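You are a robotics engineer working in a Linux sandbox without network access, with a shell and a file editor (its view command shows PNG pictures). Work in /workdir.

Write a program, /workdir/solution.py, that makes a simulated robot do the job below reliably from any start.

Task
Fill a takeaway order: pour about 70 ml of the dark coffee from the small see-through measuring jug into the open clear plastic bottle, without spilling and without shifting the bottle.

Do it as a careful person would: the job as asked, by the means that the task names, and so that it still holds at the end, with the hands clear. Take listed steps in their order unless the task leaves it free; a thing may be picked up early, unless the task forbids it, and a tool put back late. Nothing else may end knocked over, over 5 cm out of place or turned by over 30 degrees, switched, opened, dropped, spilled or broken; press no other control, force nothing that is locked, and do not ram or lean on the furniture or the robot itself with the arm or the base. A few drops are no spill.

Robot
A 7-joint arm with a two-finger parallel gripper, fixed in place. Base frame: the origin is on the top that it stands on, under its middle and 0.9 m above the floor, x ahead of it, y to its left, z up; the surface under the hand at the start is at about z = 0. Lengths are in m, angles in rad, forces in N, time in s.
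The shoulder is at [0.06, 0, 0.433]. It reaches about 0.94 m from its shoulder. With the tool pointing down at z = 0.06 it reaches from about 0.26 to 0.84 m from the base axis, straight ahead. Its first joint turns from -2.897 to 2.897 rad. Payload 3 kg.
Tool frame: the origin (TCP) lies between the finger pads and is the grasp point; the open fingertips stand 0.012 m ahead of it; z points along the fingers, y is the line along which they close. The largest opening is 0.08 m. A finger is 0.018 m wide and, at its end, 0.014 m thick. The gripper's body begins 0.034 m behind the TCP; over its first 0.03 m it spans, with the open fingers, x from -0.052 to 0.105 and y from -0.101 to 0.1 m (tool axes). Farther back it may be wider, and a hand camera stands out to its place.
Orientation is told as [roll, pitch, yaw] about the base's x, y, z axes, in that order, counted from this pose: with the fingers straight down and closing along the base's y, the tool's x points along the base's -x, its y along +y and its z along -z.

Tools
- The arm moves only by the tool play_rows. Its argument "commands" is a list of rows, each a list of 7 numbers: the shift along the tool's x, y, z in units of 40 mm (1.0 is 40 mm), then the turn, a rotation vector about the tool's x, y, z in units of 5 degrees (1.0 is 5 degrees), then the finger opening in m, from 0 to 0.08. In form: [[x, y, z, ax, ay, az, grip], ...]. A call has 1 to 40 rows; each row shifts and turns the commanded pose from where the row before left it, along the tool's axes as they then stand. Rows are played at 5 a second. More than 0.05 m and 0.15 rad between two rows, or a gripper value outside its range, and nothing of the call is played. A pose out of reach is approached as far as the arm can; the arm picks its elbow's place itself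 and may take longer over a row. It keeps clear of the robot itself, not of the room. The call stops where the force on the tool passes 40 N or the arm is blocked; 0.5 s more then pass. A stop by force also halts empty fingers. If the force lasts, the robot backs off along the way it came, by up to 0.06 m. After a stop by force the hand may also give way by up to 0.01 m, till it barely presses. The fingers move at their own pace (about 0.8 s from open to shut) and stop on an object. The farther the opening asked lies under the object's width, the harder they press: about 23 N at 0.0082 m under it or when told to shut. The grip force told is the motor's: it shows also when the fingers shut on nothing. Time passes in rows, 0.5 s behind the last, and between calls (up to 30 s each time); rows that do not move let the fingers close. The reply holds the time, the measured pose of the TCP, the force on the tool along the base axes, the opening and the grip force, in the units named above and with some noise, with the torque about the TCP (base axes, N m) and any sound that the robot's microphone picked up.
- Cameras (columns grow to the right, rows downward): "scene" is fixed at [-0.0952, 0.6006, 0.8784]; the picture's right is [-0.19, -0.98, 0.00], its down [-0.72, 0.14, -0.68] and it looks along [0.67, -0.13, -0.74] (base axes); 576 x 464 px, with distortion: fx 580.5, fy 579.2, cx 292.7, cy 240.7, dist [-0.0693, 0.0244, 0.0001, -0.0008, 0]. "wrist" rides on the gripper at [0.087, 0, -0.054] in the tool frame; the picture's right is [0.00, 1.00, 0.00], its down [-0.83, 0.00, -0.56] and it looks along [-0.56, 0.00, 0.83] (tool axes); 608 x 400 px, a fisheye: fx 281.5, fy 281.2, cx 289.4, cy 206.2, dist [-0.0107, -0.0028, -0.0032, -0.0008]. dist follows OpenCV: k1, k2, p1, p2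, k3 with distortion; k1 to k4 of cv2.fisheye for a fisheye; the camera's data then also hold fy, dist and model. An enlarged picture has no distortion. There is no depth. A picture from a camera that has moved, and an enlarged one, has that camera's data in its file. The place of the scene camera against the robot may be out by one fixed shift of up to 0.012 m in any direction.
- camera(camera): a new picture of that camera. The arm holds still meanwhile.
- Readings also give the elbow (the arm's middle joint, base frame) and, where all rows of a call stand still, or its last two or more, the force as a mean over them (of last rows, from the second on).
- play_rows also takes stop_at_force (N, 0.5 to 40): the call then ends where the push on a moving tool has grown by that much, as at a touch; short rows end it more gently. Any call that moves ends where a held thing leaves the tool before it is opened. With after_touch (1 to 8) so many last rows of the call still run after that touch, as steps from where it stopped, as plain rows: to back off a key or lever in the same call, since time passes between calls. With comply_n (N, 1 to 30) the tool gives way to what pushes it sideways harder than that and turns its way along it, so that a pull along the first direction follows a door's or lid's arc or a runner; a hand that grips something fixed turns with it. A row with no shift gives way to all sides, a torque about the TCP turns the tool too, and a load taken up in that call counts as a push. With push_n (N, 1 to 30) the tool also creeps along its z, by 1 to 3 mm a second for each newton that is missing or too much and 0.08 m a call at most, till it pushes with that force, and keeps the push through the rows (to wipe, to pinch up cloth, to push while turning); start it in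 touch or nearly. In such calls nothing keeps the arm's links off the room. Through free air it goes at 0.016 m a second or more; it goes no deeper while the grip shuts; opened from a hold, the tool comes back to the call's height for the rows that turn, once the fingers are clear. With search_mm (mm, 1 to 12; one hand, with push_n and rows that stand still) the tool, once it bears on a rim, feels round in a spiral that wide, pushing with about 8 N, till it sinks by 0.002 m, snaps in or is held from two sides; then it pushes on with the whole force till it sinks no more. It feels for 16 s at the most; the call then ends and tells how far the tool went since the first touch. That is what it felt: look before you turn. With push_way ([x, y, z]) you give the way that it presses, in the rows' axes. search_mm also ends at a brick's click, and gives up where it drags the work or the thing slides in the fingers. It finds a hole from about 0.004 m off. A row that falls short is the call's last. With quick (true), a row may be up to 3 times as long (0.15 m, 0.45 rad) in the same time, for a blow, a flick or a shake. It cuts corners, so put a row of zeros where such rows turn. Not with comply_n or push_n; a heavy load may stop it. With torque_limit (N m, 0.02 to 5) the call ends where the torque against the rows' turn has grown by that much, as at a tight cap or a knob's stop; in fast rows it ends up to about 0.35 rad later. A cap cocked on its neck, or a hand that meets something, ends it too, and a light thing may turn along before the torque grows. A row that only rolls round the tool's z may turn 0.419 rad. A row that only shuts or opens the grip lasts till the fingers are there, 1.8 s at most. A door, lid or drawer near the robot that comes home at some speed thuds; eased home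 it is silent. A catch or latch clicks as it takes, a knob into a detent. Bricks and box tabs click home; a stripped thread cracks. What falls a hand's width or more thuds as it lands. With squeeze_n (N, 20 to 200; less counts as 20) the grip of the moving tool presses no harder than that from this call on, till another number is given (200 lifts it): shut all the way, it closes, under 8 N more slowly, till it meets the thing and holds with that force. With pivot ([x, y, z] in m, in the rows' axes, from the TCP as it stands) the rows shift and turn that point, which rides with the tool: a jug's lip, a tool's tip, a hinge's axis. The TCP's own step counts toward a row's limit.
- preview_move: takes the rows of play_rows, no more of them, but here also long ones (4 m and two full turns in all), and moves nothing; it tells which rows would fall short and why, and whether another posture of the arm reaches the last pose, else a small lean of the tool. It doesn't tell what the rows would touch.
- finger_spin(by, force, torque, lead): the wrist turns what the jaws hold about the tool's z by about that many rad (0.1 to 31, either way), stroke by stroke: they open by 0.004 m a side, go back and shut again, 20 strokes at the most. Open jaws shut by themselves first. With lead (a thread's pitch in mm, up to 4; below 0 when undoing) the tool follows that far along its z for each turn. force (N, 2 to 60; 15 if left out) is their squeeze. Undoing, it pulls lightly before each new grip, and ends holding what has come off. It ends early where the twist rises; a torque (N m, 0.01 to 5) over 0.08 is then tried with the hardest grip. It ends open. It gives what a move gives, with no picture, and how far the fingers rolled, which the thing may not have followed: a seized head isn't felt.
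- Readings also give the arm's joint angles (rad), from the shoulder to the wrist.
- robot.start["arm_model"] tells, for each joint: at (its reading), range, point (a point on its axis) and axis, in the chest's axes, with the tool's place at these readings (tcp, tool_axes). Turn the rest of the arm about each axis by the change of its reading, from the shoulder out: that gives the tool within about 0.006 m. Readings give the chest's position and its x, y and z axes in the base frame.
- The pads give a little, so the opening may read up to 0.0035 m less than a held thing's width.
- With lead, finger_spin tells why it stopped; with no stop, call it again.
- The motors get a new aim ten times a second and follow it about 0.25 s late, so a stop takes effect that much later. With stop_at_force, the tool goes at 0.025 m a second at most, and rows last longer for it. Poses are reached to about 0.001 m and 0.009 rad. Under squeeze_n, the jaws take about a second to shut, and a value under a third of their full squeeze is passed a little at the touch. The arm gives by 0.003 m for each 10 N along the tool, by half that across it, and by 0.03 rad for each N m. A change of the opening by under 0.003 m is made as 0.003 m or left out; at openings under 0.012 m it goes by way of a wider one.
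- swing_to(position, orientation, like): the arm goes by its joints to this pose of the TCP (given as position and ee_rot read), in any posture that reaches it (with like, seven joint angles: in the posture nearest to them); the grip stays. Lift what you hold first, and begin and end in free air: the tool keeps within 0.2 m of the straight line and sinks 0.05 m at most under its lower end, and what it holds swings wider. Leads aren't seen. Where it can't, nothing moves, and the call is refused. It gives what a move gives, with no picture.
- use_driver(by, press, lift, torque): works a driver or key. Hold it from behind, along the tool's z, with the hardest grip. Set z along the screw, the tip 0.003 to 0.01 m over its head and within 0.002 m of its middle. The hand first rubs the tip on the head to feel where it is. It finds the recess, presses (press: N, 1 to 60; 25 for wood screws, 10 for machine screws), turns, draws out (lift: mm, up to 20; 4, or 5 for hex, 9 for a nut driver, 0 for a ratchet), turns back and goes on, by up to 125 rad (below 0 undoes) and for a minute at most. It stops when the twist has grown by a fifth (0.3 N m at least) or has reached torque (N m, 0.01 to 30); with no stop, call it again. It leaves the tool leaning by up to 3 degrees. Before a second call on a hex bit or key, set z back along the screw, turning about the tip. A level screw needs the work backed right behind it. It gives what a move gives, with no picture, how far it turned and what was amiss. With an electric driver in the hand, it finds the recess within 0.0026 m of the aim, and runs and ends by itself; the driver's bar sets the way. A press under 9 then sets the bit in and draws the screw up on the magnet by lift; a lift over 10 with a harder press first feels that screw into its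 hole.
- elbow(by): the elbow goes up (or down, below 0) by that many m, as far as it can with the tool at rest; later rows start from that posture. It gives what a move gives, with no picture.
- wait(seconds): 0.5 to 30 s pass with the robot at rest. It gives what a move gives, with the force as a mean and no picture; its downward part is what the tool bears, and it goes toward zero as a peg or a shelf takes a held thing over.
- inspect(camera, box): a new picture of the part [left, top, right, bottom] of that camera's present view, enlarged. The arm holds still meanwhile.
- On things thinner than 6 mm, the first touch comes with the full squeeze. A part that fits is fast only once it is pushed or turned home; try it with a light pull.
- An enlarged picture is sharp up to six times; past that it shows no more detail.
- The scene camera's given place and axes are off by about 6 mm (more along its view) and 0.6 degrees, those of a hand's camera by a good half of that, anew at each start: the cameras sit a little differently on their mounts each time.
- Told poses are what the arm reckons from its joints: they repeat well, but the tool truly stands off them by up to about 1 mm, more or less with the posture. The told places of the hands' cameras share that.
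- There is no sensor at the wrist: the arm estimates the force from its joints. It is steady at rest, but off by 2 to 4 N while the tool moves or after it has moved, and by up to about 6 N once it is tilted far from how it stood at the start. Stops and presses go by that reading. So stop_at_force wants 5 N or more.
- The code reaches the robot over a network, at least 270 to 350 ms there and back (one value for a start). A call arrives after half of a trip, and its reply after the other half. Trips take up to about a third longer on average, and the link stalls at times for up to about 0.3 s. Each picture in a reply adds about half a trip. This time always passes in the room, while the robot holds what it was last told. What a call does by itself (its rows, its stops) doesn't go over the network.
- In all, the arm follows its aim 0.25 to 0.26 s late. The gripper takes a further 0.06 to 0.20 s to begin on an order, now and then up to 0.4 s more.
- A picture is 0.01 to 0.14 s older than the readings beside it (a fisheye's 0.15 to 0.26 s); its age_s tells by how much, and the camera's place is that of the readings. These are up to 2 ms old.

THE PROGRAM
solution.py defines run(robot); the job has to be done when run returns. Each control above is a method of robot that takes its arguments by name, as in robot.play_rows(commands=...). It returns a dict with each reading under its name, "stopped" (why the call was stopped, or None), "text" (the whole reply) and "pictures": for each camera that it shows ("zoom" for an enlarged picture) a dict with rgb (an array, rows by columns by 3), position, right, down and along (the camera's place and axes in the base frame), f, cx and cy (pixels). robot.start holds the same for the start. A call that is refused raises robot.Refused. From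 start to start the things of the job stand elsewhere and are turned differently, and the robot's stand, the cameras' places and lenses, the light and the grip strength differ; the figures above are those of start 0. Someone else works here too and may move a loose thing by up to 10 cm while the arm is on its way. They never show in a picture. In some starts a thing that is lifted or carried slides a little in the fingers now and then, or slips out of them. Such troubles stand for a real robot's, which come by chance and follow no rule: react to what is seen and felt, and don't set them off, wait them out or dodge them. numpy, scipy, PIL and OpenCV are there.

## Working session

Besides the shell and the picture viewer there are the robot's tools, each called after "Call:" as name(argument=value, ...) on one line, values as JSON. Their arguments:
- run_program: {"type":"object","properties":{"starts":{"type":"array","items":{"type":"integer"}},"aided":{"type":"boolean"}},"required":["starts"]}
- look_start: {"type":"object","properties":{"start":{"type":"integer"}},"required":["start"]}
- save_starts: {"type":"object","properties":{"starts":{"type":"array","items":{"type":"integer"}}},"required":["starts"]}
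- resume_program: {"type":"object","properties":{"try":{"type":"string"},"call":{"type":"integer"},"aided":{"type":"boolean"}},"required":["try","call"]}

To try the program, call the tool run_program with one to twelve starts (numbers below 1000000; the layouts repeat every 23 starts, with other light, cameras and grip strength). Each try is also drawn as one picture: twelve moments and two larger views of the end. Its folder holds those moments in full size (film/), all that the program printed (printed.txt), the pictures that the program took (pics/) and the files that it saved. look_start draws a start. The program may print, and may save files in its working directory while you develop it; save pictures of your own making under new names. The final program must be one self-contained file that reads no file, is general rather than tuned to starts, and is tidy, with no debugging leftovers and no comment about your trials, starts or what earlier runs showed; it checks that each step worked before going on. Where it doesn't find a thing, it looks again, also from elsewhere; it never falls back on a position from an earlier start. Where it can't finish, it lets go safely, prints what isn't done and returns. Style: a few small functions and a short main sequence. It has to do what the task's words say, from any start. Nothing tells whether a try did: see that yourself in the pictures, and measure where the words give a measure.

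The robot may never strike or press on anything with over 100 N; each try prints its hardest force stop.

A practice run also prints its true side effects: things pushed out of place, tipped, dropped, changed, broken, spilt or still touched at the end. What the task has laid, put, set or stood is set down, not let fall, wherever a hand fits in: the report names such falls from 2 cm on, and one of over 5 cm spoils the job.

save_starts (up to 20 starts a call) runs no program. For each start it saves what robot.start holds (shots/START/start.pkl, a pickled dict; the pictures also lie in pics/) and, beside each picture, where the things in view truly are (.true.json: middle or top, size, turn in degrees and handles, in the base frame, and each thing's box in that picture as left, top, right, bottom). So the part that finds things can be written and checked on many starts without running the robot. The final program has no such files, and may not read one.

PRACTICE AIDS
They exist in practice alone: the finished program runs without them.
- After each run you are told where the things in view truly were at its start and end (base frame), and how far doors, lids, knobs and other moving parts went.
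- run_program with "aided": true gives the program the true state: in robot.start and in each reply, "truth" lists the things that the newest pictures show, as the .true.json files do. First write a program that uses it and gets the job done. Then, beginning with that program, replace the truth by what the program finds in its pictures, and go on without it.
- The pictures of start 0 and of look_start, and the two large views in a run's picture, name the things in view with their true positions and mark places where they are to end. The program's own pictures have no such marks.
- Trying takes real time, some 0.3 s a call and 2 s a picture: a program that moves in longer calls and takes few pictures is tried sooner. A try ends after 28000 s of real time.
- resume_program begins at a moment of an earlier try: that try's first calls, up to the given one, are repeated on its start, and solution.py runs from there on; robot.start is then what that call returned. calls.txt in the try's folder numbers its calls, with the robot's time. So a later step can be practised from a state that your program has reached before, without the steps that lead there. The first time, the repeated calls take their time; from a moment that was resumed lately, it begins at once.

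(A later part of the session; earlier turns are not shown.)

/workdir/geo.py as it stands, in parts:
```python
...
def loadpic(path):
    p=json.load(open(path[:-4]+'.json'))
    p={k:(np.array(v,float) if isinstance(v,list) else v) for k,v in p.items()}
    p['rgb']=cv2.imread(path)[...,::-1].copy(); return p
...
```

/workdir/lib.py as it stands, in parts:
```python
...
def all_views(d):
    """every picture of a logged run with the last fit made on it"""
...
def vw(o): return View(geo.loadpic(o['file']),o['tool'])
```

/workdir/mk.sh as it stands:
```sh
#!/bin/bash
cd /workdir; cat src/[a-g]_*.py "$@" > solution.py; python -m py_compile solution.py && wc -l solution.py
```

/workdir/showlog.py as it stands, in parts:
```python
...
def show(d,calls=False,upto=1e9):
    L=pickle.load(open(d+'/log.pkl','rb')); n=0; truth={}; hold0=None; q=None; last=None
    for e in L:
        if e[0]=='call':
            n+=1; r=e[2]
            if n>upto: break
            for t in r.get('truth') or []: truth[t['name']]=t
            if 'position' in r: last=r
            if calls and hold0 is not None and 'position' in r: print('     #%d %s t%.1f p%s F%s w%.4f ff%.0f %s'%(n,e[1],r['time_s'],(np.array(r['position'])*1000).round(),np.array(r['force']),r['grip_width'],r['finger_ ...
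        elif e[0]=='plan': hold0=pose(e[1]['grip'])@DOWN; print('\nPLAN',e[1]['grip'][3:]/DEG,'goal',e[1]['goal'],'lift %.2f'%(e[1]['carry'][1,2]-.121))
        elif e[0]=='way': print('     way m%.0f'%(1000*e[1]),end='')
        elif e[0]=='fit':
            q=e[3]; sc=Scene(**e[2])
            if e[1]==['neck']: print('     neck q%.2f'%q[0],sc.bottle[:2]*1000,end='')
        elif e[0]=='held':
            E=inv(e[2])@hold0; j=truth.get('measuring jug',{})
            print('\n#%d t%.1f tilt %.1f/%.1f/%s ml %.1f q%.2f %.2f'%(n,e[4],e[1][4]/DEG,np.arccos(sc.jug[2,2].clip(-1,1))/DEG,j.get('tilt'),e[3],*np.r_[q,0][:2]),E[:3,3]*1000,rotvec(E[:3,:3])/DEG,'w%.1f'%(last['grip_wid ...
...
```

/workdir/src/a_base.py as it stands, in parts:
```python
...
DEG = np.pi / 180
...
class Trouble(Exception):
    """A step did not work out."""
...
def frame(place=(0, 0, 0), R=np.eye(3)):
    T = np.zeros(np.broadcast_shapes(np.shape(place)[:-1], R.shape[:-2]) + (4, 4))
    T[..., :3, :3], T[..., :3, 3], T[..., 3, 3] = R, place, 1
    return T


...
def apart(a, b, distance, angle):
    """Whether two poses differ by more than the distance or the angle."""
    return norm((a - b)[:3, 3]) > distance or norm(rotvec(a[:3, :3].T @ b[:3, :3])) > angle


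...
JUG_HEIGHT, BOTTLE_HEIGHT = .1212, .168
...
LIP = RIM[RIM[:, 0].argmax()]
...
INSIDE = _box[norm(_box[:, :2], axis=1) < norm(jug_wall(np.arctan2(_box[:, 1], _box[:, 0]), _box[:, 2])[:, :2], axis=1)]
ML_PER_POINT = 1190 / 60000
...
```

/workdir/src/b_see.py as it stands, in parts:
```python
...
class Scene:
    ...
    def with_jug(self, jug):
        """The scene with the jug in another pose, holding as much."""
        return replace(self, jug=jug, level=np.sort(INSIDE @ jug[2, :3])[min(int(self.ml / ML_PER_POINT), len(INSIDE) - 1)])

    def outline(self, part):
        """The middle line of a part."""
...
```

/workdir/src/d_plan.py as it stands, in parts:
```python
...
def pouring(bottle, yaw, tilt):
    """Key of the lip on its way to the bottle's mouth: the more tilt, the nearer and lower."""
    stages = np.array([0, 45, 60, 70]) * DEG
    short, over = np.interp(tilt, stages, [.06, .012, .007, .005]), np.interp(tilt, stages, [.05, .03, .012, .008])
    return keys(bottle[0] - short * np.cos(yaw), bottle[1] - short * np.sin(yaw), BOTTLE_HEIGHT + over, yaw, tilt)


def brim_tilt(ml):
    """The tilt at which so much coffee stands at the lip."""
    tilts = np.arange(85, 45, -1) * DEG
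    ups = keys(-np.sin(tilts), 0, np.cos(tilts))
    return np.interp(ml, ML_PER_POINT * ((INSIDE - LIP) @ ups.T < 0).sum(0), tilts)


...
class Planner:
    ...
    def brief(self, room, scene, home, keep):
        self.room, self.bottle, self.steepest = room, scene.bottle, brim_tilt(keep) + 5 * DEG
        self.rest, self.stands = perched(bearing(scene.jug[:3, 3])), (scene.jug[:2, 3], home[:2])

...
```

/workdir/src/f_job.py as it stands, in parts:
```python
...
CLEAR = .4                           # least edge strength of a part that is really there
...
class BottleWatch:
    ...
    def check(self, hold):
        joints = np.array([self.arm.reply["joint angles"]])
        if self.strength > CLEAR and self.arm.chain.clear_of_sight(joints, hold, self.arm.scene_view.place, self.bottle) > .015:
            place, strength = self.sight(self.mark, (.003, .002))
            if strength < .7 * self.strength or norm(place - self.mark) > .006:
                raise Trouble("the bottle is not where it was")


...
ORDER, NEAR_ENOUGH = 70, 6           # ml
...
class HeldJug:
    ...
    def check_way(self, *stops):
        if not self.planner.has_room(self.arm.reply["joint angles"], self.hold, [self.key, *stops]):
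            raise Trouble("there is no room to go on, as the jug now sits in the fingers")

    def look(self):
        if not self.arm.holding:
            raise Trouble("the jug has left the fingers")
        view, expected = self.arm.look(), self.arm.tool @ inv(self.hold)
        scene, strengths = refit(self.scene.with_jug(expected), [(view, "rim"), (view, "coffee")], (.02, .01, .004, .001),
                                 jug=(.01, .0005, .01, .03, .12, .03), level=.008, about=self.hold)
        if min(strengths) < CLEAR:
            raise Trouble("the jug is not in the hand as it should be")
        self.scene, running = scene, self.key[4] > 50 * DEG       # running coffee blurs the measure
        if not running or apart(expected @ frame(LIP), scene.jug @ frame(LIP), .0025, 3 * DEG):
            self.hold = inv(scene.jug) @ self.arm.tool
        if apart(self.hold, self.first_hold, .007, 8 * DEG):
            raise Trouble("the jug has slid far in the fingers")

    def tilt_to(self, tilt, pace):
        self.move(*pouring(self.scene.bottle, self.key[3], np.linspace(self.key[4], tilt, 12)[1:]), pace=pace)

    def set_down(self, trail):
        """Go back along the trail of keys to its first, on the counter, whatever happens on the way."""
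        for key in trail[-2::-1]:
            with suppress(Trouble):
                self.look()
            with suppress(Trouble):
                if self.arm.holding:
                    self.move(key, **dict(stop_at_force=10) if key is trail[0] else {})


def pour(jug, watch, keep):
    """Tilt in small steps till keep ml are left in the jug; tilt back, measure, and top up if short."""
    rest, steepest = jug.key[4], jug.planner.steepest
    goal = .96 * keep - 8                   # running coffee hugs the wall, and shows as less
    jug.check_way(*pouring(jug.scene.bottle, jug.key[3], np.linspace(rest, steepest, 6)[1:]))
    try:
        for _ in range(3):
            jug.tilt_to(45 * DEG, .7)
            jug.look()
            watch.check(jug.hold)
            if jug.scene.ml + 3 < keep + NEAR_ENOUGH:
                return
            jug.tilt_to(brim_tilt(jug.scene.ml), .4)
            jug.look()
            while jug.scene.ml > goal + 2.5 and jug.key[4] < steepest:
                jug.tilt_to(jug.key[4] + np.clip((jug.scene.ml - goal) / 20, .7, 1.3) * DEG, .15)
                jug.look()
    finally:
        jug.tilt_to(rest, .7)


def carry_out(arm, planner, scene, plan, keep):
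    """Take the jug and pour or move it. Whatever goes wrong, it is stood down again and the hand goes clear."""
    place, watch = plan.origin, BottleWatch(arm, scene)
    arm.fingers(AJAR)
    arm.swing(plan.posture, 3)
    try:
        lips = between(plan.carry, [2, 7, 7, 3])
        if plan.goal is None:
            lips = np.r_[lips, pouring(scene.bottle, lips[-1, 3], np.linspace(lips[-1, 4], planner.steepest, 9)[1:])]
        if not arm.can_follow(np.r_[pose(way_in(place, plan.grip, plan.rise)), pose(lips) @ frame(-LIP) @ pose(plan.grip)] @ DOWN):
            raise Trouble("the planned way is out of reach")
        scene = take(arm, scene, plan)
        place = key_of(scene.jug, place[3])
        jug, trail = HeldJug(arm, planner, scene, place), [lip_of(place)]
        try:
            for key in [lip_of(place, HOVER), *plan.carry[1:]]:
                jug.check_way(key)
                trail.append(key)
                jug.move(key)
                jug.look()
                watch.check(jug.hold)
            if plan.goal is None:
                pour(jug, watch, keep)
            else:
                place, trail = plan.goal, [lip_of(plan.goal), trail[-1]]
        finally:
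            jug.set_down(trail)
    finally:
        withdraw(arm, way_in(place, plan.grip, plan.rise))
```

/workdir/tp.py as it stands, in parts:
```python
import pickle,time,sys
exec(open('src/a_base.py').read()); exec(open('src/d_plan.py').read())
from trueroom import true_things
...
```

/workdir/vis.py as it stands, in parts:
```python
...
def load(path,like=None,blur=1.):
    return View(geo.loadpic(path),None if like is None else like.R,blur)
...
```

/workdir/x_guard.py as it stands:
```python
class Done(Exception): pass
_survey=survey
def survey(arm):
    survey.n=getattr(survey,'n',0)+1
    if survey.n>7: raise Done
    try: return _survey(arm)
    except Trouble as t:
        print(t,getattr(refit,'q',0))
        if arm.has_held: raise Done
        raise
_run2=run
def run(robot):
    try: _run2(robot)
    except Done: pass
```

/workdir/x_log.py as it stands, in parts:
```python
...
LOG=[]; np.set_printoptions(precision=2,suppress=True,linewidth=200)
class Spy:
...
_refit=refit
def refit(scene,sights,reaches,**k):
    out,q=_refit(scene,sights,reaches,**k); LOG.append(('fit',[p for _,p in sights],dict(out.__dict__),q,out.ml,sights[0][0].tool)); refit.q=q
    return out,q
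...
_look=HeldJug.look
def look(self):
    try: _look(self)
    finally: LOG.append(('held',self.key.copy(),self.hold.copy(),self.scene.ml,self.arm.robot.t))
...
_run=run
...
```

View /workdir/viz/a.png

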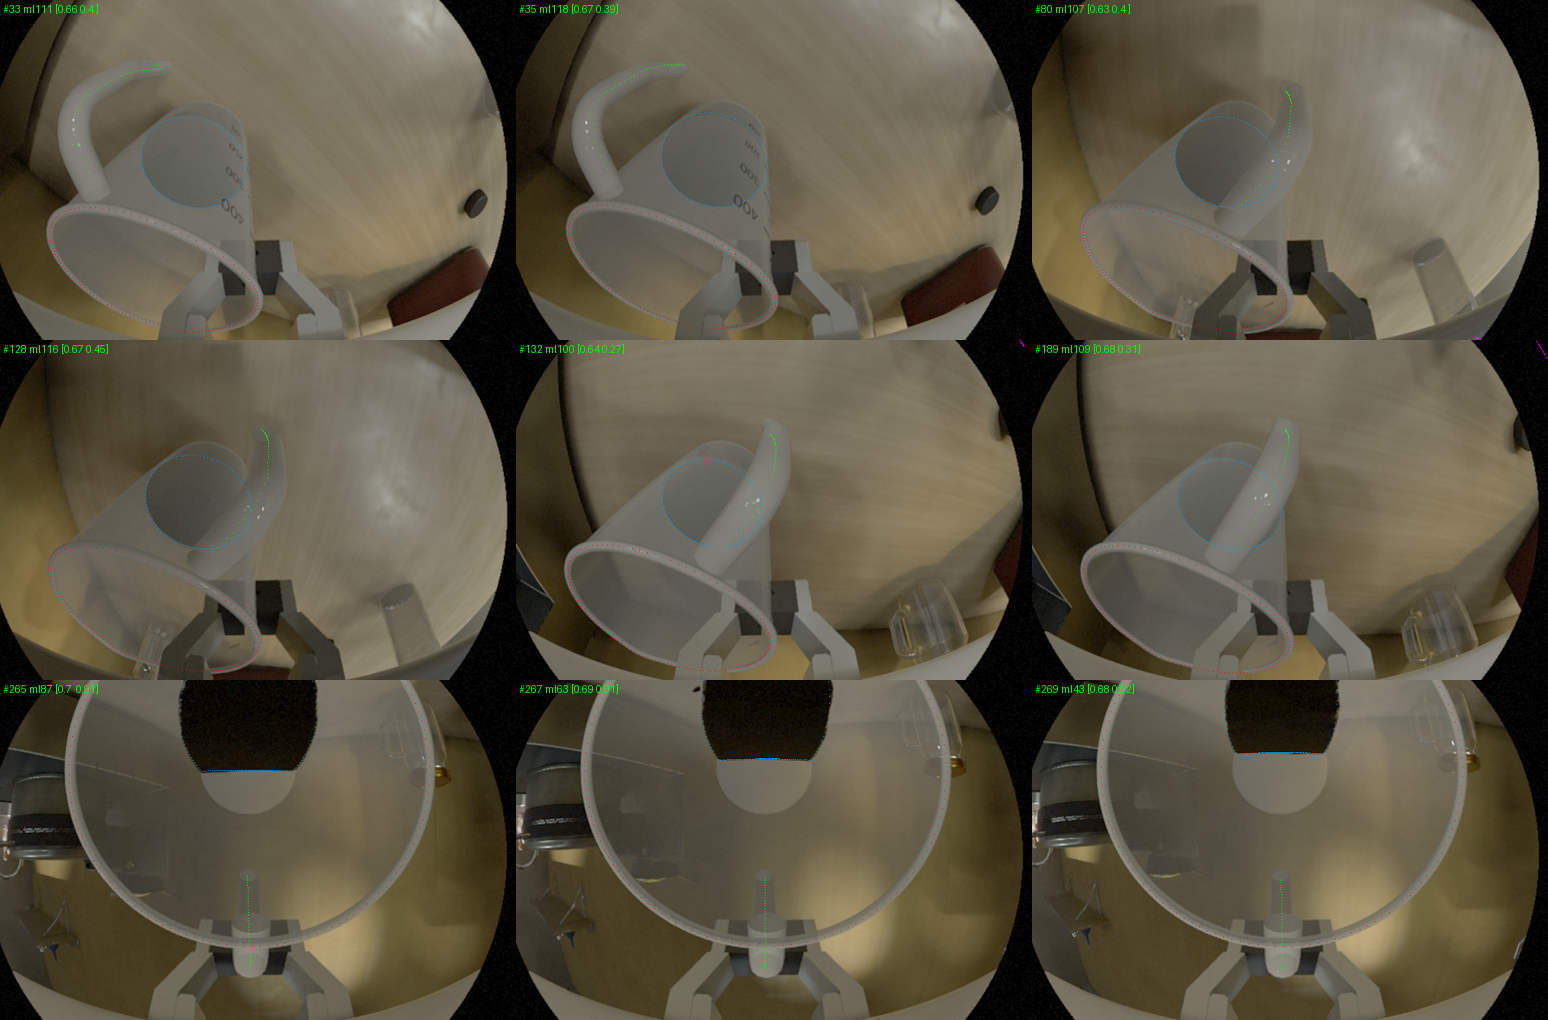

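```bash
cd /workdir; cat > t_run.py <<'EOF'
from lib import *
for d in sys.argv[1:]:
    V=all_views(d); H=[o for o in V if 'key' in o]; print(d,'end ml',[round(o['ml'],1) for o in V if len(o.get('parts',[]))==8])
    hold=None
    for o in H:
        if o['key'][4]<40*DEG or not o['file']: continue
        v=vw(o); 
        if o['key'][4]<50*DEG:
            sc0=replace(o['scene']); 
            sc,q=refit(sc0,[(v,'rim'),(v,'coffee')],(.02,.01,.004,.001),jug=(.01,.0005,.01,.03,.12,.03),level=.008,about=o['hold'])
            hold=inv(sc.jug)@o['tool']; print(' 45: ml %.1f'%sc.ml,q); continue
        exp=o['tool']@inv(hold); line=''
        for J in ((.01,.0005,.01,.03,.12,.03),(0,)*6,):
            s,q=refit(sc.with_jug(exp),[(v,'rim'),(v,'coffee')],(.02,.01,.004,.001),jug=J,level=.008,about=hold)
            line+=' | ml %5.1f q%s dtilt %4.1f rimc %.1f'%(s.ml,q.round(2),(np.arccos(s.jug[2,2])-np.arccos(exp[2,2]))/DEG,1000*norm((s.jug-exp)@[0,0,JUG_HEIGHT,1]))
        r,q=refit(sc.with_jug(exp),[(v,'rim')],(.01,.004,.001),jug=(.002,.0005,.002,.01,.05,.01),about=hold)
        line+=' | rim only q%.2f dtilt %4.1f rimc %.1f'%(q[0],(np.arccos(r.jug[2,2])-np.arccos(exp[2,2]))/DEG,1000*norm((r.jug-exp)@[0,0,JUG_HEIGHT,1]))
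        sc=s; print('  #%d tilt %.1f'%(o['n'],np.arccos(exp[2,2])/DEG),'brim %.0f'%(ML_PER_POINT*((INSIDE-LIP)@exp[2,:3]<0).sum())+line)
EOF
OMP_NUM_THREADS=1 python t_run.py runs/025_start210 runs/024_start201 runs/024_start200 runs/023_start73
```

```text
runs/025_start210 end ml [np.float64(110.1), np.float64(110.0), np.float64(110.2), np.float64(110.1), np.float64(110.3), np.float64(42.0)]
 45: ml 106.1 [0.708 0.922]
  #257 tilt 64.8 brim 103 | ml  93.5 q[0.71 0.92] dtilt -0.1 rimc 0.8 | ml  96.7 q[0.66 0.91] dtilt  0.0 rimc 0.0 | rim only q0.71 dtilt -0.2 rimc 0.6
  #259 tilt 65.6 brim 96 | ml  97.1 q[0.7  0.92] dtilt -1.1 rimc 1.8 | ml 100.3 q[0.65 0.89] dtilt  0.0 rimc 0.0 | rim only q0.71 dtilt -0.2 rimc 1.0
  #261 tilt 67.2 brim 81 | ml  95.9 q[0.7  0.92] dtilt -1.4 rimc 1.6 | ml  95.4 q[0.62 0.9 ] dtilt  0.0 rimc 0.0 | rim only q0.70 dtilt -0.4 rimc 0.8
  #263 tilt 68.2 brim 73 | ml  90.8 q[0.7  0.92] dtilt -0.5 rimc 1.0 | ml  93.4 q[0.68 0.89] dtilt  0.0 rimc 0.0 | rim only q0.70 dtilt -0.1 rimc 0.5
  #265 tilt 69.6 brim 61 | ml  87.4 q[0.7  0.91] dtilt -3.2 rimc 3.1 | ml  84.2 q[0.61 0.88] dtilt  0.0 rimc 0.0 | rim only q0.70 dtilt -0.1 rimc 0.8
  #267 tilt 74.2 brim 29 | ml  63.2 q[0.7  0.91] dtilt -2.1 rimc 1.8 | ml  60.4 q[0.66 0.91] dtilt  0.0 rimc 0.0 | rim only q0.69 dtilt -0.4 rimc 0.4
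  #269 tilt 75.5 brim 22 | ml  43.0 q[0.69 0.92] dtilt -0.7 rimc 1.3 | ml  44.7 q[0.61 0.91] dtilt -0.0 rimc 0.0 | rim only q0.69 dtilt -0.4 rimc 1.0
  #271 tilt 75.9 brim 20 | ml  37.9 q[0.68 0.92] dtilt -1.1 rimc 1.3 | ml  37.8 q[0.65 0.91] dtilt  0.0 rimc 0.0 | rim only q0.69 dtilt -0.2 rimc 0.6
  #273 tilt 77.0 brim 14 | ml  31.0 q[0.69 0.91] dtilt -0.7 rimc 1.1 | ml  31.7 q[0.55 0.91] dtilt  0.0 rimc 0.0 | rim only q0.70 dtilt -0.6 rimc 1.0
 45: ml 36.3 [0.713 0.92 ]
runs/024_start201 end ml [np.float64(117.2), np.float64(115.1), np.float64(49.6)]
 45: ml 117.7 [0.705 0.935]
  #116 tilt 61.4 brim 136 | ml 103.0 q[0.69 0.92] dtilt  0.6 rimc 0.9 | ml 105.3 q[0.62 0.9 ] dtilt  0.0 rimc 0.0 | rim only q0.72 dtilt -0.0 rimc 0.9
  #118 tilt 61.8 brim 132 | ml 105.0 q[0.7  0.92] dtilt  0.0 rimc 0.8 | ml 105.8 q[0.69 0.89] dtilt  0.0 rimc 0.0 | rim only q0.73 dtilt -0.3 rimc 0.6
  #120 tilt 64.3 brim 107 | ml 110.0 q[0.68 0.92] dtilt -0.8 rimc 1.2 | ml 109.2 q[0.7 0.8] dtilt -0.0 rimc 0.0 | rim only q0.72 dtilt -0.4 rimc 0.5
  #122 tilt 65.9 brim 92 | ml 102.4 q[0.71 0.92] dtilt  0.6 rimc 0.5 | ml 105.1 q[0.69 0.9 ] dtilt  0.0 rimc 0.0 | rim only q0.73 dtilt -0.4 rimc 0.3
  #124 tilt 66.1 brim 91 | ml 103.4 q[0.7  0.91] dtilt -0.6 rimc 1.1 | ml 103.3 q[0.68 0.82] dtilt  0.0 rimc 0.0 | rim only q0.73 dtilt -0.3 rimc 0.6
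  #126 tilt 68.2 brim 73 | ml  97.9 q[0.72 0.87] dtilt -0.5 rimc 0.8 | ml  95.3 q[0.67 0.85] dtilt  0.0 rimc 0.0 | rim only q0.73 dtilt -0.3 rimc 0.6
  #128 tilt 70.5 brim 54 | ml  82.1 q[0.7  0.91] dtilt -1.1 rimc 1.1 | ml  79.0 q[0.7  0.85] dtilt  0.0 rimc 0.0 | rim only q0.73 dtilt -0.2 rimc 0.5
  #130 tilt 74.0 brim 31 | ml  60.3 q[0.67 0.85] dtilt -0.2 rimc 1.1 | ml  65.0 q[0.68 0.79] dtilt  0.0 rimc 0.0 | rim only q0.72 dtilt -0.4 rimc 0.6
 45: ml 58.3 [0.707 0.922]
  #135 tilt 67.7 brim 77 | ml  48.1 q[0.71 0.92] dtilt  0.3 rimc 0.3 | ml  50.1 q[0.72 0.86] dtilt -0.0 rimc 0.0 | rim only q0.73 dtilt -0.4 rimc 0.3
  #137 tilt 68.6 brim 70 | ml  48.8 q[0.69 0.9 ] dtilt -0.0 rimc 0.5 | ml  49.9 q[0.7  0.84] dtilt -0.0 rimc 0.0 | rim only q0.73 dtilt -0.3 rimc 0.3
  #139 tilt 69.3 brim 64 | ml  50.5 q[0.7  0.91] dtilt -0.7 rimc 0.6 | ml  48.8 q[0.71 0.89] dtilt -0.0 rimc 0.0 | rim only q0.73 dtilt -0.4 rimc 0.2
  #141 tilt 71.2 brim 50 | ml  48.8 q[0.68 0.91] dtilt -0.2 rimc 0.8 | ml  48.9 q[0.69 0.88] dtilt -0.0 rimc 0.0 | rim only q0.73 dtilt -0.0 rimc 0.5
  #143 tilt 71.1 brim 50 | ml  49.3 q[0.67 0.91] dtilt -0.4 rimc 0.7 | ml  49.3 q[0.71 0.85] dtilt -0.0 rimc 0.0 | rim only q0.73 dtilt -0.3 rimc 0.2
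  #145 tilt 72.0 brim 44 | ml  50.6 q[0.59 0.92] dtilt -0.4 rimc 1.6 | ml  51.2 q[0.6  0.77] dtilt -0.0 rimc 0.0 | rim only q0.72 dtilt -0.4 rimc 0.8
  #147 tilt 73.0 brim 37 | ml  50.4 q[0.69 0.91] dtilt -1.0 rimc 0.7 | ml  46.7 q[0.63 0.9 ] dtilt  0.0 rimc 0.0 | rim only q0.73 dtilt -0.6 rimc 0.8
  #149 tilt 73.6 brim 33 | ml  46.8 q[0.61 0.92] dtilt -0.9 rimc 1.2 | ml  47.1 q[0.71 0.85] dtilt -0.0 rimc 0.0 | rim only q0.72 dtilt -0.5 rimc 0.3
  #151 tilt 74.8 brim 26 | ml  43.0 q[0.69 0.9 ] dtilt -0.5 rimc 0.3 | ml  41.1 q[0.69 0.9 ] dtilt -0.0 rimc 0.0 | rim only q0.73 dtilt -0.3 rimc 0.3
  #153 tilt 75.0 brim 24 | ml  37.0 q[0.62 0.91] dtilt -0.5 rimc 1.0 | ml  37.9 q[0.7  0.84] dtilt -0.0 rimc 0.0 | rim only q0.72 dtilt -0.2 rimc 0.4
 45: ml 45.5 [0.711 0.919]
runs/024_start200 end ml [np.float64(115.4), np.float64(115.3), np.float64(115.3), np.float64(115.5), np.float64(116.1)]
 45: ml 113.0 [0.727 0.934]
  #263 tilt 61.6 brim 133 | ml 102.2 q[0.69 0.92] dtilt -0.4 rimc 0.6 | ml 102.8 q[0.71 0.84] dtilt  0.0 rimc 0.0 | rim only q0.74 dtilt -0.7 rimc 0.4
  #265 tilt 63.5 brim 115 | ml 103.7 q[0.72 0.93] dtilt -0.4 rimc 0.3 | ml 102.2 q[0.72 0.92] dtilt  0.0 rimc 0.0 | rim only q0.73 dtilt -0.7 rimc 0.2
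  #267 tilt 64.8 brim 103 | ml 104.3 q[0.7  0.92] dtilt -0.9 rimc 1.0 | ml 102.0 q[0.63 0.83] dtilt  0.0 rimc 0.0 | rim only q0.74 dtilt -0.7 rimc 0.6
  #269 tilt 66.3 brim 89 | ml 104.8 q[0.71 0.92] dtilt -0.9 rimc 0.3 | ml 100.9 q[0.7 0.9] dtilt  0.0 rimc 0.0 | rim only q0.73 dtilt -0.7 rimc 0.2
  #271 tilt 68.3 brim 72 | ml 100.2 q[0.71 0.92] dtilt -1.9 rimc 0.8 | ml  93.3 q[0.72 0.89] dtilt  0.0 rimc 0.0 | rim only q0.74 dtilt -0.5 rimc 0.2
  #273 tilt 69.9 brim 59 | ml  84.9 q[0.72 0.86] dtilt -0.8 rimc 0.1 | ml  80.4 q[0.71 0.83] dtilt  0.0 rimc 0.0 | rim only q0.74 dtilt -0.6 rimc 0.2
  #275 tilt 71.9 brim 44 | ml  72.1 q[0.71 0.9 ] dtilt -1.3 rimc 0.6 | ml  66.8 q[0.7  0.88] dtilt -0.0 rimc 0.0 | rim only q0.73 dtilt -0.5 rimc 0.4
  #277 tilt 72.2 brim 42 | ml  61.3 q[0.65 0.88] dtilt -1.0 rimc 1.1 | ml  59.7 q[0.71 0.85] dtilt  0.0 rimc 0.0 | rim only q0.74 dtilt -0.5 rimc 0.5
  #279 tilt 72.9 brim 38 | ml  57.7 q[0.68 0.92] dtilt -1.5 rimc 1.1 | ml  54.2 q[0.73 0.88] dtilt  0.0 rimc 0.0 | rim only q0.73 dtilt -0.6 rimc 0.2
  #281 tilt 75.1 brim 24 | ml  44.2 q[0.69 0.91] dtilt -0.6 rimc 0.6 | ml  43.6 q[0.71 0.87] dtilt  0.0 rimc 0.0 | rim only q0.73 dtilt -0.4 rimc 0.3
  #283 tilt 74.7 brim 26 | ml  39.4 q[0.71 0.91] dtilt -0.6 rimc 0.4 | ml  36.7 q[0.7  0.92] dtilt  0.0 rimc 0.0 | rim only q0.73 dtilt -0.3 rimc 0.4
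  #285 tilt 75.5 brim 22 | ml  36.0 q[0.68 0.92] dtilt -0.8 rimc 0.5 | ml  34.2 q[0.72 0.9 ] dtilt  0.0 rimc 0.0 | rim only q0.73 dtilt -0.4 rimc 0.2
  #287 tilt 76.5 brim 17 | ml  30.3 q[0.73 0.92] dtilt  0.1 rimc 0.6 | ml  32.3 q[0.72 0.89] dtilt  0.0 rimc 0.0 | rim only q0.75 dtilt -0.5 rimc 0.4
 45: ml 36.9 [0.724 0.918]
runs/023_start73 end ml [np.float64(124.9), np.float64(59.4)]
 45: ml 121.3 [0.605 0.868]
  #54 tilt 60.7 brim 143 | ml 112.2 q[0.56 0.93] dtilt -0.5 rimc 0.2 | ml 110.1 q[0.56 0.92] dtilt  0.0 rimc 0.0 | rim only q0.59 dtilt  0.5 rimc 0.4
  #56 tilt 63.4 brim 116 | ml 108.8 q[0.59 0.91] dtilt  0.1 rimc 0.4 | ml 109.1 q[0.59 0.89] dtilt  0.0 rimc 0.0 | rim only q0.59 dtilt  0.2 rimc 0.2
  #58 tilt 65.7 brim 95 | ml 110.6 q[0.56 0.93] dtilt -0.8 rimc 0.7 | ml 104.8 q[0.47 0.9 ] dtilt  0.0 rimc 0.0 | rim only q0.58 dtilt -0.2 rimc 0.8
  #60 tilt 68.0 brim 75 | ml 104.6 q[0.57 0.93] dtilt -1.2 rimc 0.3 | ml  97.3 q[0.56 0.89] dtilt  0.0 rimc 0.0 | rim only q0.59 dtilt -0.3 rimc 0.3
  #62 tilt 70.2 brim 57 | ml  87.2 q[0.54 0.91] dtilt -1.5 rimc 0.5 | ml  81.0 q[0.57 0.88] dtilt  0.0 rimc 0.0 | rim only q0.59 dtilt  0.0 rimc 0.3
  #64 tilt 72.2 brim 43 | ml  61.8 q[0.57 0.84] dtilt  0.3 rimc 0.2 | ml  63.9 q[0.55 0.81] dtilt  0.0 rimc 0.0 | rim only q0.58 dtilt -0.1 rimc 0.3
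  #66 tilt 72.7 brim 39 | ml  57.7 q[0.57 0.93] dtilt -0.7 rimc 0.2 | ml  54.3 q[0.55 0.89] dtilt -0.0 rimc 0.0 | rim only q0.59 dtilt -0.0 rimc 0.5
  #68 tilt 73.3 brim 35 | ml  53.2 q[0.58 0.93] dtilt -0.4 rimc 0.4 | ml  50.4 q[0.48 0.92] dtilt  0.0 rimc 0.0 | rim only q0.59 dtilt -0.3 rimc 0.6
  #70 tilt 73.7 brim 32 | ml  47.9 q[0.58 0.91] dtilt -0.0 rimc 0.1 | ml  47.0 q[0.56 0.91] dtilt  0.0 rimc 0.0 | rim only q0.59 dtilt -0.4 rimc 0.2
 45: ml 56.3 [0.606 0.832]
```

```bash
cd /workdir; python - <<'EOF'
p='src/f_job.py'; s=open(p).read()
a=s.index("    def look(self):\n        if not self.arm.holding"); b=s.index("    def tilt_to")
s=s[:a]+'''    def look(self):
        """See how the jug sits in the fingers and how much it holds; gives the strength of the coffee's outline."""
        if not self.arm.holding:
            raise Trouble("the jug has left the fingers")
        view, expected, reaches = self.arm.look(), self.arm.tool @ inv(self.hold), (.02, .01, .004, .001)
        scene, sights = self.scene.with_jug(expected), [(view, "rim"), (view, "coffee")]
        if self.key[4] < 50 * DEG:
            scene, (rim, coffee) = refit(scene, sights, reaches, (.01, .0005, .01, .03, .12, .03), .008, about=self.hold)
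        else:                               # running coffee is not level, and says nothing about the jug's pose
            seen, (rim,) = refit(scene, sights[:1], reaches[1:], (.002, .0005, .002, .01, .05, .01), about=self.hold)
            if apart(seen.jug @ frame(LIP), expected @ frame(LIP), .002, 1.5 * DEG):
                scene = scene.with_jug(seen.jug)
            scene, (coffee,) = refit(scene, sights[1:], reaches, level=.008)
        if rim < CLEAR:
            raise Trouble("the jug is not in the hand as it should be")
        self.scene, self.hold = scene, inv(scene.jug) @ self.arm.tool
        if apart(self.hold, self.first_hold, .007, 8 * DEG):
            raise Trouble("the jug has slid far in the fingers")
        return coffee

    def gauge(self):
        if self.look() < CLEAR:
            raise Trouble("the coffee in the jug is not clear to see")
        return self.scene.ml

'''+s[b:]
a=s.index("def pour("); b=s.index("def carry_out")
s=s[:a]+'''def pour(jug, watch, keep):
    """Tilt in small steps till keep ml are left in the jug; tilt back, measure, and top up if short."""
    rest, steepest = jug.key[4], jug.planner.steepest
    goal = .9 * keep - 6                    # running coffee hugs the wall, and shows as less
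    jug.check_way(*pouring(jug.scene.bottle, jug.key[3], np.linspace(rest, steepest, 6)[1:]))
    try:
        for _ in range(3):
            jug.tilt_to(45 * DEG, .7)
            if (left := jug.gauge() + 4) < keep + NEAR_ENOUGH:
                return
            watch.check(jug.hold)
            jug.tilt_to(brim_tilt(left), .4)
            while (excess := jug.gauge() - goal) > 2.5 and jug.key[4] < steepest:
                jug.tilt_to(jug.key[4] + np.clip(excess / 20, .7, 1.3) * DEG, .15)
    finally:
        jug.tilt_to(rest, .7)


'''+s[b:]
open(p,'w').write(s)
p='src/d_plan.py'; s=open(p).read()
s=s.replace("brim_tilt(keep) + 5 * DEG","brim_tilt(keep) + 6 * DEG")
open(p,'w').write(s)
p='x_log.py'; s=open(p).read()
s=s.replace("    try: _look(self)","    try: return _look(self)")
open(p,'w').write(s)
p='showlog.py'; s=open(p).read()
s=s.replace("q=e[3]; sc=Scene(**e[2])","q=np.r_[q[0],e[3]] if e[1]==['coffee'] else e[3]; sc=Scene(**e[2])")
open(p,'w').write(s)
EOF
./mk.sh x_log.py x_guard.py; python - <<'EOF'
from lib import *
print([ (k,round(brim_tilt(k)/DEG,1)) for k in (10,15,19,25,40,55,66,89,110,136,150)])
EOF
```

```text
1003 solution.py
[(10, np.float64(78.0)), (15, np.float64(76.9)), (19, np.float64(76.1)), (25, np.float64(74.9)), (40, np.float64(72.5)), (55, np.float64(70.4)), (66, np.float64(69.1)), (89, np.float64(66.3)), (110, np.float64(64.0)), (136, np.float64(61.4)), (150, np.float64(60.0))]
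```

```bash
cd /workdir; sed -i 's/jug.tilt_to(brim_tilt(left), .4)/jug.tilt_to(brim_tilt(left) + DEG, .4)/' src/f_job.py; ./mk.sh x_log.py x_guard.py
```

```text
1003 solution.py
```

Call:
run_program(starts=[213])

```text
start 213: the program crashed; ended at 89 s after 42 calls; force stops 0; side effects: none; picture: runs/026_start213/film.png
truly, at the start (base frame, m): measuring jug middle [0.343, 0.626, 0.061], turned -173.0 degrees; takeaway bottle middle [0.446, 0.771, 0.084], turned -170.0 degrees
truly, at the end (base frame, m): measuring jug middle [0.347, 0.627, 0.061], turned 180.0 degrees; takeaway bottle middle [0.446, 0.771, 0.084], turned -170.0 degrees; waffle iron lid middle [0.361, 0.132, 0.227], turned to -0.0 degrees (shut 0.0, open 86.0)
truly, parts that move: waffle iron lid turns from 0 (shut) to 86 (open) degrees: -0 at the start, -0 to -0 on the way, -0 at the end; blender hood turns from 0 (shut) to 98 (open) degrees: -0 at the start, -0 to -0 on the way, -0 at the end; waffle heat dial turns from 0 (shut) to 210 (open) degrees: 0 at the start, 0 to 0 on the way, 0 at the end; blender speed dial turns from 0 (shut) to 120 (open) degrees: 0 at the start, 0 to 0 on the way, 0 at the end; frothing disc turns from 0 (shut) to 360 (open) degrees: 0 at the start, 0 to 0 on the way, 0 at the end; pulse key slides from 0 (shut) to 2 (open) mm: -0 at the start, -0 to -0 on the way, -0 at the end; drive coupling turns from 0 (shut) to 360 (open) degrees: 0 at the start, 0 to 0 on the way, 0 at the end
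t34 pour  [ 23. -71.] s0 m16 ml 119
Traceback (most recent call last):
  File "solution.py", line 903, in carry_out
    jug.look()
    ~~~~~~~~^^
  File "solution.py", line 971, in look
    try: return _look(self)
                ~~~~~^^^^^^
  File "solution.py", line 835, in look
    scene, (rim, coffee) = refit(scene, sights, reaches, (.01, .0005, .01, .03, .12, .03), .008, about=self.hold)
                           ~~~~~^^^^^^^^^^^^^^^^^^^^^^^^^^^^^^^^^^^^^^^^^^^^^^^^^^^^^^^^^^^^^^^^^^^^^^^^^^^^^^^^^
TypeError: refit() takes 3 positional arguments but 5 were given

During handling of the above exception, another exception occurred:

Traceback (most recent call last):
  File "solution.py", line 1002, in run
    try: _run2(robot)
         ~~~~~^^^^^^^
  File "solution.py", line 988, in run
    try: _run(Spy(robot))
         ~~~~^^^^^^^^^^^^
  File "solution.py", line 941, in run
    carry_out(arm, planner, scene, plan, keep)
    ~~~~~~~~~^^^^^^^^^^^^^^^^^^^^^^^^^^^^^^^^^
  File "solution.py", line 968, in carry_out
    _carry_out(arm,planner,scene,plan,keep)
    ~~~~~~~~~~^^^^^^^^^^^^^^^^^^^^^^^^^^^^^
  File "solution.py", line 910, in carry_out
    jug.set_down(trail)
    ~~~~~~~~~~~~^^^^^^^
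  File "solution.py", line 860, in set_down
    self.look()
    ~~~~~~~~~^^
  File "solution.py", line 971, in look
    try: return _look(self)
                ~~~~~^^^^^^
  File "solution.py", line 835, in look
    scene, (rim, coffee) = refit(scene, sights, reaches, (.01, .0005, .01, .03, .12, .03), .008, about=self.hold)
                           ~~~~~^^^^^^^^^^^^^^^^^^^^^^^^^^^^^^^^^^^^^^^^^^^^^^^^^^^^^^^^^^^^^^^^^^^^^^^^^^^^^^^^^
TypeError: refit() takes 3 positional arguments but 5 were given
```

```bash
cd /workdir; python - <<'EOF'
p='x_log.py'; s=open(p).read()
s=s.replace("def refit(scene,sights,reaches,**k):\n    out,q=_refit(scene,sights,reaches,**k)","def refit(scene,sights,reaches,*a,**k):\n    out,q=_refit(scene,sights,reaches,*a,**k)")
s=s.replace("    try: _run(Spy(robot))","    LOG.append(('start',{k:v for k,v in robot.start.items() if k!='pictures'}))\n    try: _run(Spy(robot))")
open(p,'w').write(s)
EOF
cat > replay.py <<'EOF'
"""feed a logged run's replies to solution.py; skips ahead to the next reply of the same kind"""
import sys,pickle,glob,os,runpy,geo,numpy as np
d=os.path.abspath(sys.argv[1]); skip=int(sys.argv[2]) if len(sys.argv)>2 else 0
L=pickle.load(open(d+'/log.pkl','rb')); s=int(d.split('start')[1])
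files=sorted(f for f in glob.glob(d+'/pics/*.png') if '000_' not in f); C=[]
for e in L:
    if e[0]=='call':
        r=dict(e[2])
        if e[1] in('camera','inspect'): r['pictures']={'wrist' if e[1]=='camera' else 'zoom':geo.loadpic(files.pop(0))}
        C.append((e[1],r))
st=[e[1] for e in L if e[0]=='start']; st=dict(st[0]) if st else pickle.load(open(f'/workdir/shots/{s%23}/start.pkl','rb'))
st['pictures']={c:geo.loadpic(d+f'/pics/000_{c}.png') for c in('scene','wrist')}
class End(BaseException): pass
class R:
    start=st; i=skip
    class Refused(Exception): pass
    def __getattr__(s,name):
        def f(**k):
            j=R.i
            while j<len(C) and C[j][0]!=name: j+=1
            if j>=len(C): raise End
            if j>R.i: print('  (skipped %d..%d for %s)'%(R.i,j,name))
            R.i=j+1; return C[j][1]
        return f
os.makedirs('/tmp/rp',exist_ok=True); os.chdir('/tmp/rp')
g=runpy.run_path('/workdir/solution.py'); G=g['run'].__globals__; ap=G['apart']
G['apart']=lambda a,b,x,y: False if (x,y)==(.006,.035) else ap(a,b,x,y)
try: g['run'](R())
except End: print('end of log')
print('calls used',R.i,'of',len(C))
EOF
./mk.sh x_log.py x_guard.py; time OMP_NUM_THREADS=1 python replay.py runs/025_start210 204 2>&1 | tail -20
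```

```text
1004 solution.py
  (skipped 204..226 for play_rows)
  (skipped 228..233 for camera)
  (skipped 234..290 for swing_to)
  (skipped 291..295 for camera)
  (skipped 305..307 for inspect)
t625 move rim [132.  -0.] s16 m35 ml 42
end of log
calls used 316 of 316
real	0m36.031s
user	0m35.535s
sys	0m0.773s
```

```bash
cd /workdir; python - <<'EOF'
import pickle
L=[e for e in pickle.load(open('runs/025_start210/log.pkl','rb')) if e[0]=='call']
print([(i,e[1][:4]) for i,e in enumerate(L)][194:240])
EOF
time OMP_NUM_THREADS=1 python replay.py runs/025_start210 202 2>&1 | tail -20
```

```text
[(194, 'came'), (195, 'play'), (196, 'play'), (197, 'play'), (198, 'play'), (199, 'swin'), (200, 'swin'), (201, 'swin'), (202, 'play'), (203, 'swin'), (204, 'came'), (205, 'swin'), (206, 'came'), (207, 'swin'), (208, 'came'), (209, 'swin'), (210, 'came'), (211, 'swin'), (212, 'came'), (213, 'swin'), (214, 'came'), (215, 'swin'), (216, 'insp'), (217, 'insp'), (218, 'swin'), (219, 'came'), (220, 'insp'), (221, 'swin'), (222, 'came'), (223, 'insp'), (224, 'swin'), (225, 'insp'), (226, 'play'), (227, 'swin'), (228, 'swin'), (229, 'swin'), (230, 'prev'), (231, 'insp'), (232, 'play'), (233, 'came'), (234, 'play'), (235, 'play'), (236, 'came'), (237, 'play'), (238, 'came'), (239, 'insp')]
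t466 move rim [143.  -0.] s17 m35 ml 110
  (skipped 233..234 for play_rows)
  (skipped 238..240 for play_rows)
  (skipped 241..243 for play_rows)
  (skipped 245..246 for play_rows)
  (skipped 247..249 for play_rows)
  (skipped 250..290 for swing_to)
Looking again, since the jug is not where it was.
Poured about 68 ml; the jug is back in its place.
calls used 316 of 316
real	0m39.613s
user	0m40.360s
sys	0m0.943s
```

```bash
cd /workdir; python - <<'EOF'
s=open('replay.py').read()
s=s.replace("            j=R.i\n","            j=R.i\n            if name in('play_rows','preview_move') and j<len(C) and C[j][0]!=name: return [c[1] for c in C[:j] if c[0]==name][-1]\n")
s=s.replace("try: g['run'](R())","""P=[]; n=0
for e in L:
    n+=e[0]=='call'
    if e[0]=='plan': P.append((n,e[1]))
def logged(*a,**k):
    p=[p for n,p in P if n>=R.i-3]
    if not p: raise End
    return G['Plan'](**p[0])
G['Planner'].best=G['Planner'].towards_pouring=logged
try: g['run'](R())""")
open('replay.py','w').write(s)
EOF
time OMP_NUM_THREADS=1 python replay.py runs/025_start210 202 2>&1 | tail -20; cp /tmp/rp/log.pkl /tmp/rp/keep.pkl; python showlog.py /tmp/rp | cut -c1-150
```

```text
t466 pour  [  0. -13.] s7 m14 ml 110
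  (skipped 275..277 for camera)
Poured about 68 ml; the jug is back in its place.
calls used 316 of 316

PLAN [  0.  -13.3] goal None lift 0.02
     neck q0.77 [219.9 605.9]     way m21
#37 t493.6 tilt 0.0/0.8/None ml 111.1 q0.60 0.93 [-0.6  0.   1. ] [0.6 0.6 0.5] w9.9 dJ      neck q0.77 [219.9 605.9]     way m23
#40 t496.3 tilt 0.0/0.1/None ml 111.1 q0.60 0.93 [-0.7  0.   1.7] [0.5 0.4 0.7] w9.9 dJ      neck q0.77 [219.9 605.9]     way m35
#43 t502.1 tilt 0.8/0.3/None ml 111.2 q0.62 0.93 [-1.3  0.   1.8] [0.4 0.9 0.5] w9.9 dJ      neck q0.77 [219.9 605.9]     way m35
#46 t509.6 tilt 0.3/1.3/None ml 110.6 q0.66 0.93 [-1.2  0.   1. ] [0.  0.3 0.4] w9.9 dJ      neck q0.74 [219.9 605.9]     way m35
#49 t513.3 tilt 1.0/1.0/None ml 108.7 q0.64 0.93 [-0.8  0.   1. ] [0.1 0.2 0.5] w9.9 dJ      neck q0.76 [219.9 605.9]     way m15
#52 t520.2 tilt 45.0/45.3/None ml 106.0 q0.71 0.92 [-0.   0.   0.1] [-0.1 -0.5  0.2] w9.9 dJ      neck q0.75 [219.9 605.9]
#55 t526.1 tilt 65.0/64.8/None ml 96.7 q0.70 0.91 [-0.   0.   0.1] [-0.1 -0.5  0.2] w9.9 dJ 
#57 t528.7 tilt 66.3/65.6/None ml 100.2 q0.70 0.89 [-0.   0.   0.1] [-0.1 -0.5  0.2] w9.9 dJ 
#59 t531.3 tilt 67.6/67.2/None ml 95.4 q0.70 0.90 [-0.   0.   0.1] [-0.1 -0.5  0.2] w9.9 dJ 
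#61 t533.9 tilt 68.9/68.2/None ml 93.4 q0.70 0.89 [-0.   0.   0.1] [-0.1 -0.5  0.2] w9.9 dJ 
#63 t536.5 tilt 70.2/69.6/None ml 84.2 q0.70 0.88 [-0.   0.   0.1] [-0.1 -0.5  0.2] w9.7 dJ 
#65 t539.3 tilt 71.5/74.2/None ml 60.4 q0.69 0.91 [-0.   0.   0.1] [-0.1 -0.5  0.2] w9.7 dJ 
#67 t541.9 tilt 72.8/75.5/None ml 44.7 q0.69 0.91 [-0.   0.   0.1] [-0.1 -0.5  0.2] w9.7 dJ 
#69 t544.1 tilt 73.5/75.9/None ml 37.8 q0.69 0.91 [-0.   0.   0.1] [-0.1 -0.5  0.2] w9.7 dJ 
#71 t546.4 tilt 74.2/77.0/None ml 31.6 q0.70 0.91 [-0.   0.   0.1] [-0.1 -0.5  0.2] w9.7 dJ 
#73 t551.4 tilt 45.0/45.2/None ml 36.3 q0.71 0.92 [-0.5  0.   0.8] [-0.   0.2 -0.1] w9.7 dJ 
#75 t551.4 tilt 1.0/22.1/None ml 36.3 q0.14 0.89 [-0.5  0.   0.8] [-0.   0.2 -0.1] w9.7 dJ 
#77 t561.3 tilt 0.3/0.3/None ml 39.8 q0.65 0.93 [-0.5  0.1  1.1] [0.1 0.2 0.6] w9.7 dJ 
#79 t568.3 tilt 0.8/0.4/None ml 40.4 q0.62 0.93 [-0.9  0.1  1.4] [0.3 0.4 0.7] w9.7 dJ 
#81 t573.9 tilt 0.0/0.6/None ml 41.2 q0.60 0.93 [-0.6  0.1  1.4] [0.4 0.1 0.6] w9.7 dJ 
#83 t576.2 tilt 0.0/0.3/None ml 40.5 q0.60 0.93 [-0.8  0.1  1.1] [0.4 0.1 0.4] w9.7 dJ 
real	0m12.441s
user	0m13.358s
sys	0m0.808s
```

Call:
run_program(starts=[236,233])

```text
start 236: the program ran to its end; ended at 692 s after 371 calls; force stops 0; side effects: none; picture: runs/027_start236/film.png
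truly, at the start (base frame, m): measuring jug middle [0.343, 0.626, 0.061], turned -173.0 degrees; takeaway bottle middle [0.446, 0.771, 0.084], turned -170.0 degrees; waffle iron lid middle [0.361, 0.132, 0.227], turned to -0.0 degrees (shut 0.0, open 86.0); pastry brush middle [0.587, 0.193, 0.319], turned 12.0 degrees; butter lump middle [0.547, 0.129, 0.31], turned -90.0 degrees; steel dish middle [0.552, 0.152, 0.3], turned -90.0 degrees; waffle iron middle [0.392, 0.132, 0.14], turned -90.0 degrees; waffle heat dial middle [0.182, 0.231, 0.064], turned to 0.0 degrees (shut 0.0, open 210.0)
truly, at the end (base frame, m): measuring jug middle [0.342, 0.627, 0.061], turned -173.0 degrees; takeaway bottle middle [0.446, 0.771, 0.084], turned -170.0 degrees; waffle iron lid middle [0.361, 0.132, 0.227], turned to -0.0 degrees (shut 0.0, open 86.0); pastry brush middle [0.587, 0.193, 0.319], turned 12.0 degrees; steel dish middle [0.552, 0.152, 0.3], turned -90.0 degrees
truly, parts that move: waffle iron lid turns from 0 (shut) to 86 (open) degrees: -0 at the start, -0 to -0 on the way, -0 at the end; waffle heat dial turns from 0 (shut) to 210 (open) degrees: 0 at the start, 0 to 0 on the way, 0 at the end; blender hood turns from 0 (shut) to 98 (open) degrees: -0 at the start, -0 to -0 on the way, -0 at the end; blender speed dial turns from 0 (shut) to 120 (open) degrees: 0 at the start, 0 to 0 on the way, 0 at the end; frothing disc turns from 0 (shut) to 360 (open) degrees: 0 at the start, 0 to 0 on the way, 0 at the end; pulse key slides from 0 (shut) to 2 (open) mm: -0 at the start, -0 to -0 on the way, -0 at the end; drive coupling turns from 0 (shut) to 360 (open) degrees: 0 at the start, 0 to 0 on the way, 0 at the end
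t42 pour  [ 27. -71.] s-11 m9 ml 104
Looking again, since the jug has slid far in the fingers.
t153 pour  [ 22. -71.] s-6 m10 ml 103
Looking again, since the jug has slid far in the fingers.
t268 pour  [ 21. -71.] s-12 m8 ml 103
t480 move  [-36. -35.] s21 m35 ml 38
Looking again, since the jug has slid far in the fingers.
t592 move  [-33. -35.] s21 m35 ml 37
Poured about 66 ml; the jug is back in its place.

start 233: the program ran to its end; ended at 619 s after 330 calls; force stops 0; side effects: none; picture: runs/027_start233/film.png
truly, at the start (base frame, m): measuring jug middle [0.469, 0.433, 0.061], turned -128.0 degrees; takeaway bottle middle [0.216, 0.604, 0.084], turned 180.0 degrees; waffle iron lid middle [0.361, 0.132, 0.227], turned to -0.0 degrees (shut 0.0, open 86.0); waffle heat dial middle [0.182, 0.231, 0.064], turned to 0.0 degrees (shut 0.0, open 210.0); steel dish middle [0.552, 0.152, 0.3], turned -90.0 degrees; pastry brush middle [0.587, 0.193, 0.319], turned 12.0 degrees; butter lump middle [0.547, 0.129, 0.31], turned -90.0 degrees; waffle iron middle [0.392, 0.132, 0.14], turned -90.0 degrees
truly, at the end (base frame, m): measuring jug middle [0.473, 0.428, 0.061], turned -124.0 degrees; takeaway bottle middle [0.216, 0.604, 0.084], turned 180.0 degrees; pastry brush middle [0.587, 0.193, 0.319], turned 12.0 degrees; butter lump middle [0.547, 0.129, 0.31], turned -90.0 degrees; steel dish middle [0.552, 0.152, 0.3], turned -90.0 degrees; waffle iron lid middle [0.361, 0.132, 0.227], turned to -0.0 degrees (shut 0.0, open 86.0); waffle iron middle [0.392, 0.132, 0.14], turned -90.0 degrees
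truly, parts that move: waffle iron lid turns from 0 (shut) to 86 (open) degrees: -0 at the start, -0 to -0 on the way, -0 at the end; waffle heat dial turns from 0 (shut) to 210 (open) degrees: 0 at the start, 0 to 0 on the way, 0 at the end; blender speed dial turns from 0 (shut) to 120 (open) degrees: 0 at the start, 0 to 0 on the way, 0 at the end; blender hood turns from 0 (shut) to 98 (open) degrees: -0 at the start, -0 to -0 on the way, -0 at the end; frothing disc turns from 0 (shut) to 360 (open) degrees: 0 at the start, 0 to 0 on the way, 0 at the end; drive coupling turns from 0 (shut) to 360 (open) degrees: 0 at the start, 0 to 0 on the way, 0 at the end; pulse key slides from 0 (shut) to 2 (open) mm: -0 at the start, -0 to -0 on the way, -0 at the end
t40 move rim [129.  -0.] s16 m35 ml 94
t162 pour  [  0. -33.] s21 m35 ml 94
Looking again, since the jug has slid far in the fingers.
t263 pour  [  0. -34.] s21 m35 ml 94
Looking again, since the jug has slid far in the fingers.
t350 pour  [  0. -36.] s21 m35 ml 94
t516 move rim [50. -0.] s16 m35 ml 28
Poured about 66 ml; the jug is back in its place.
```

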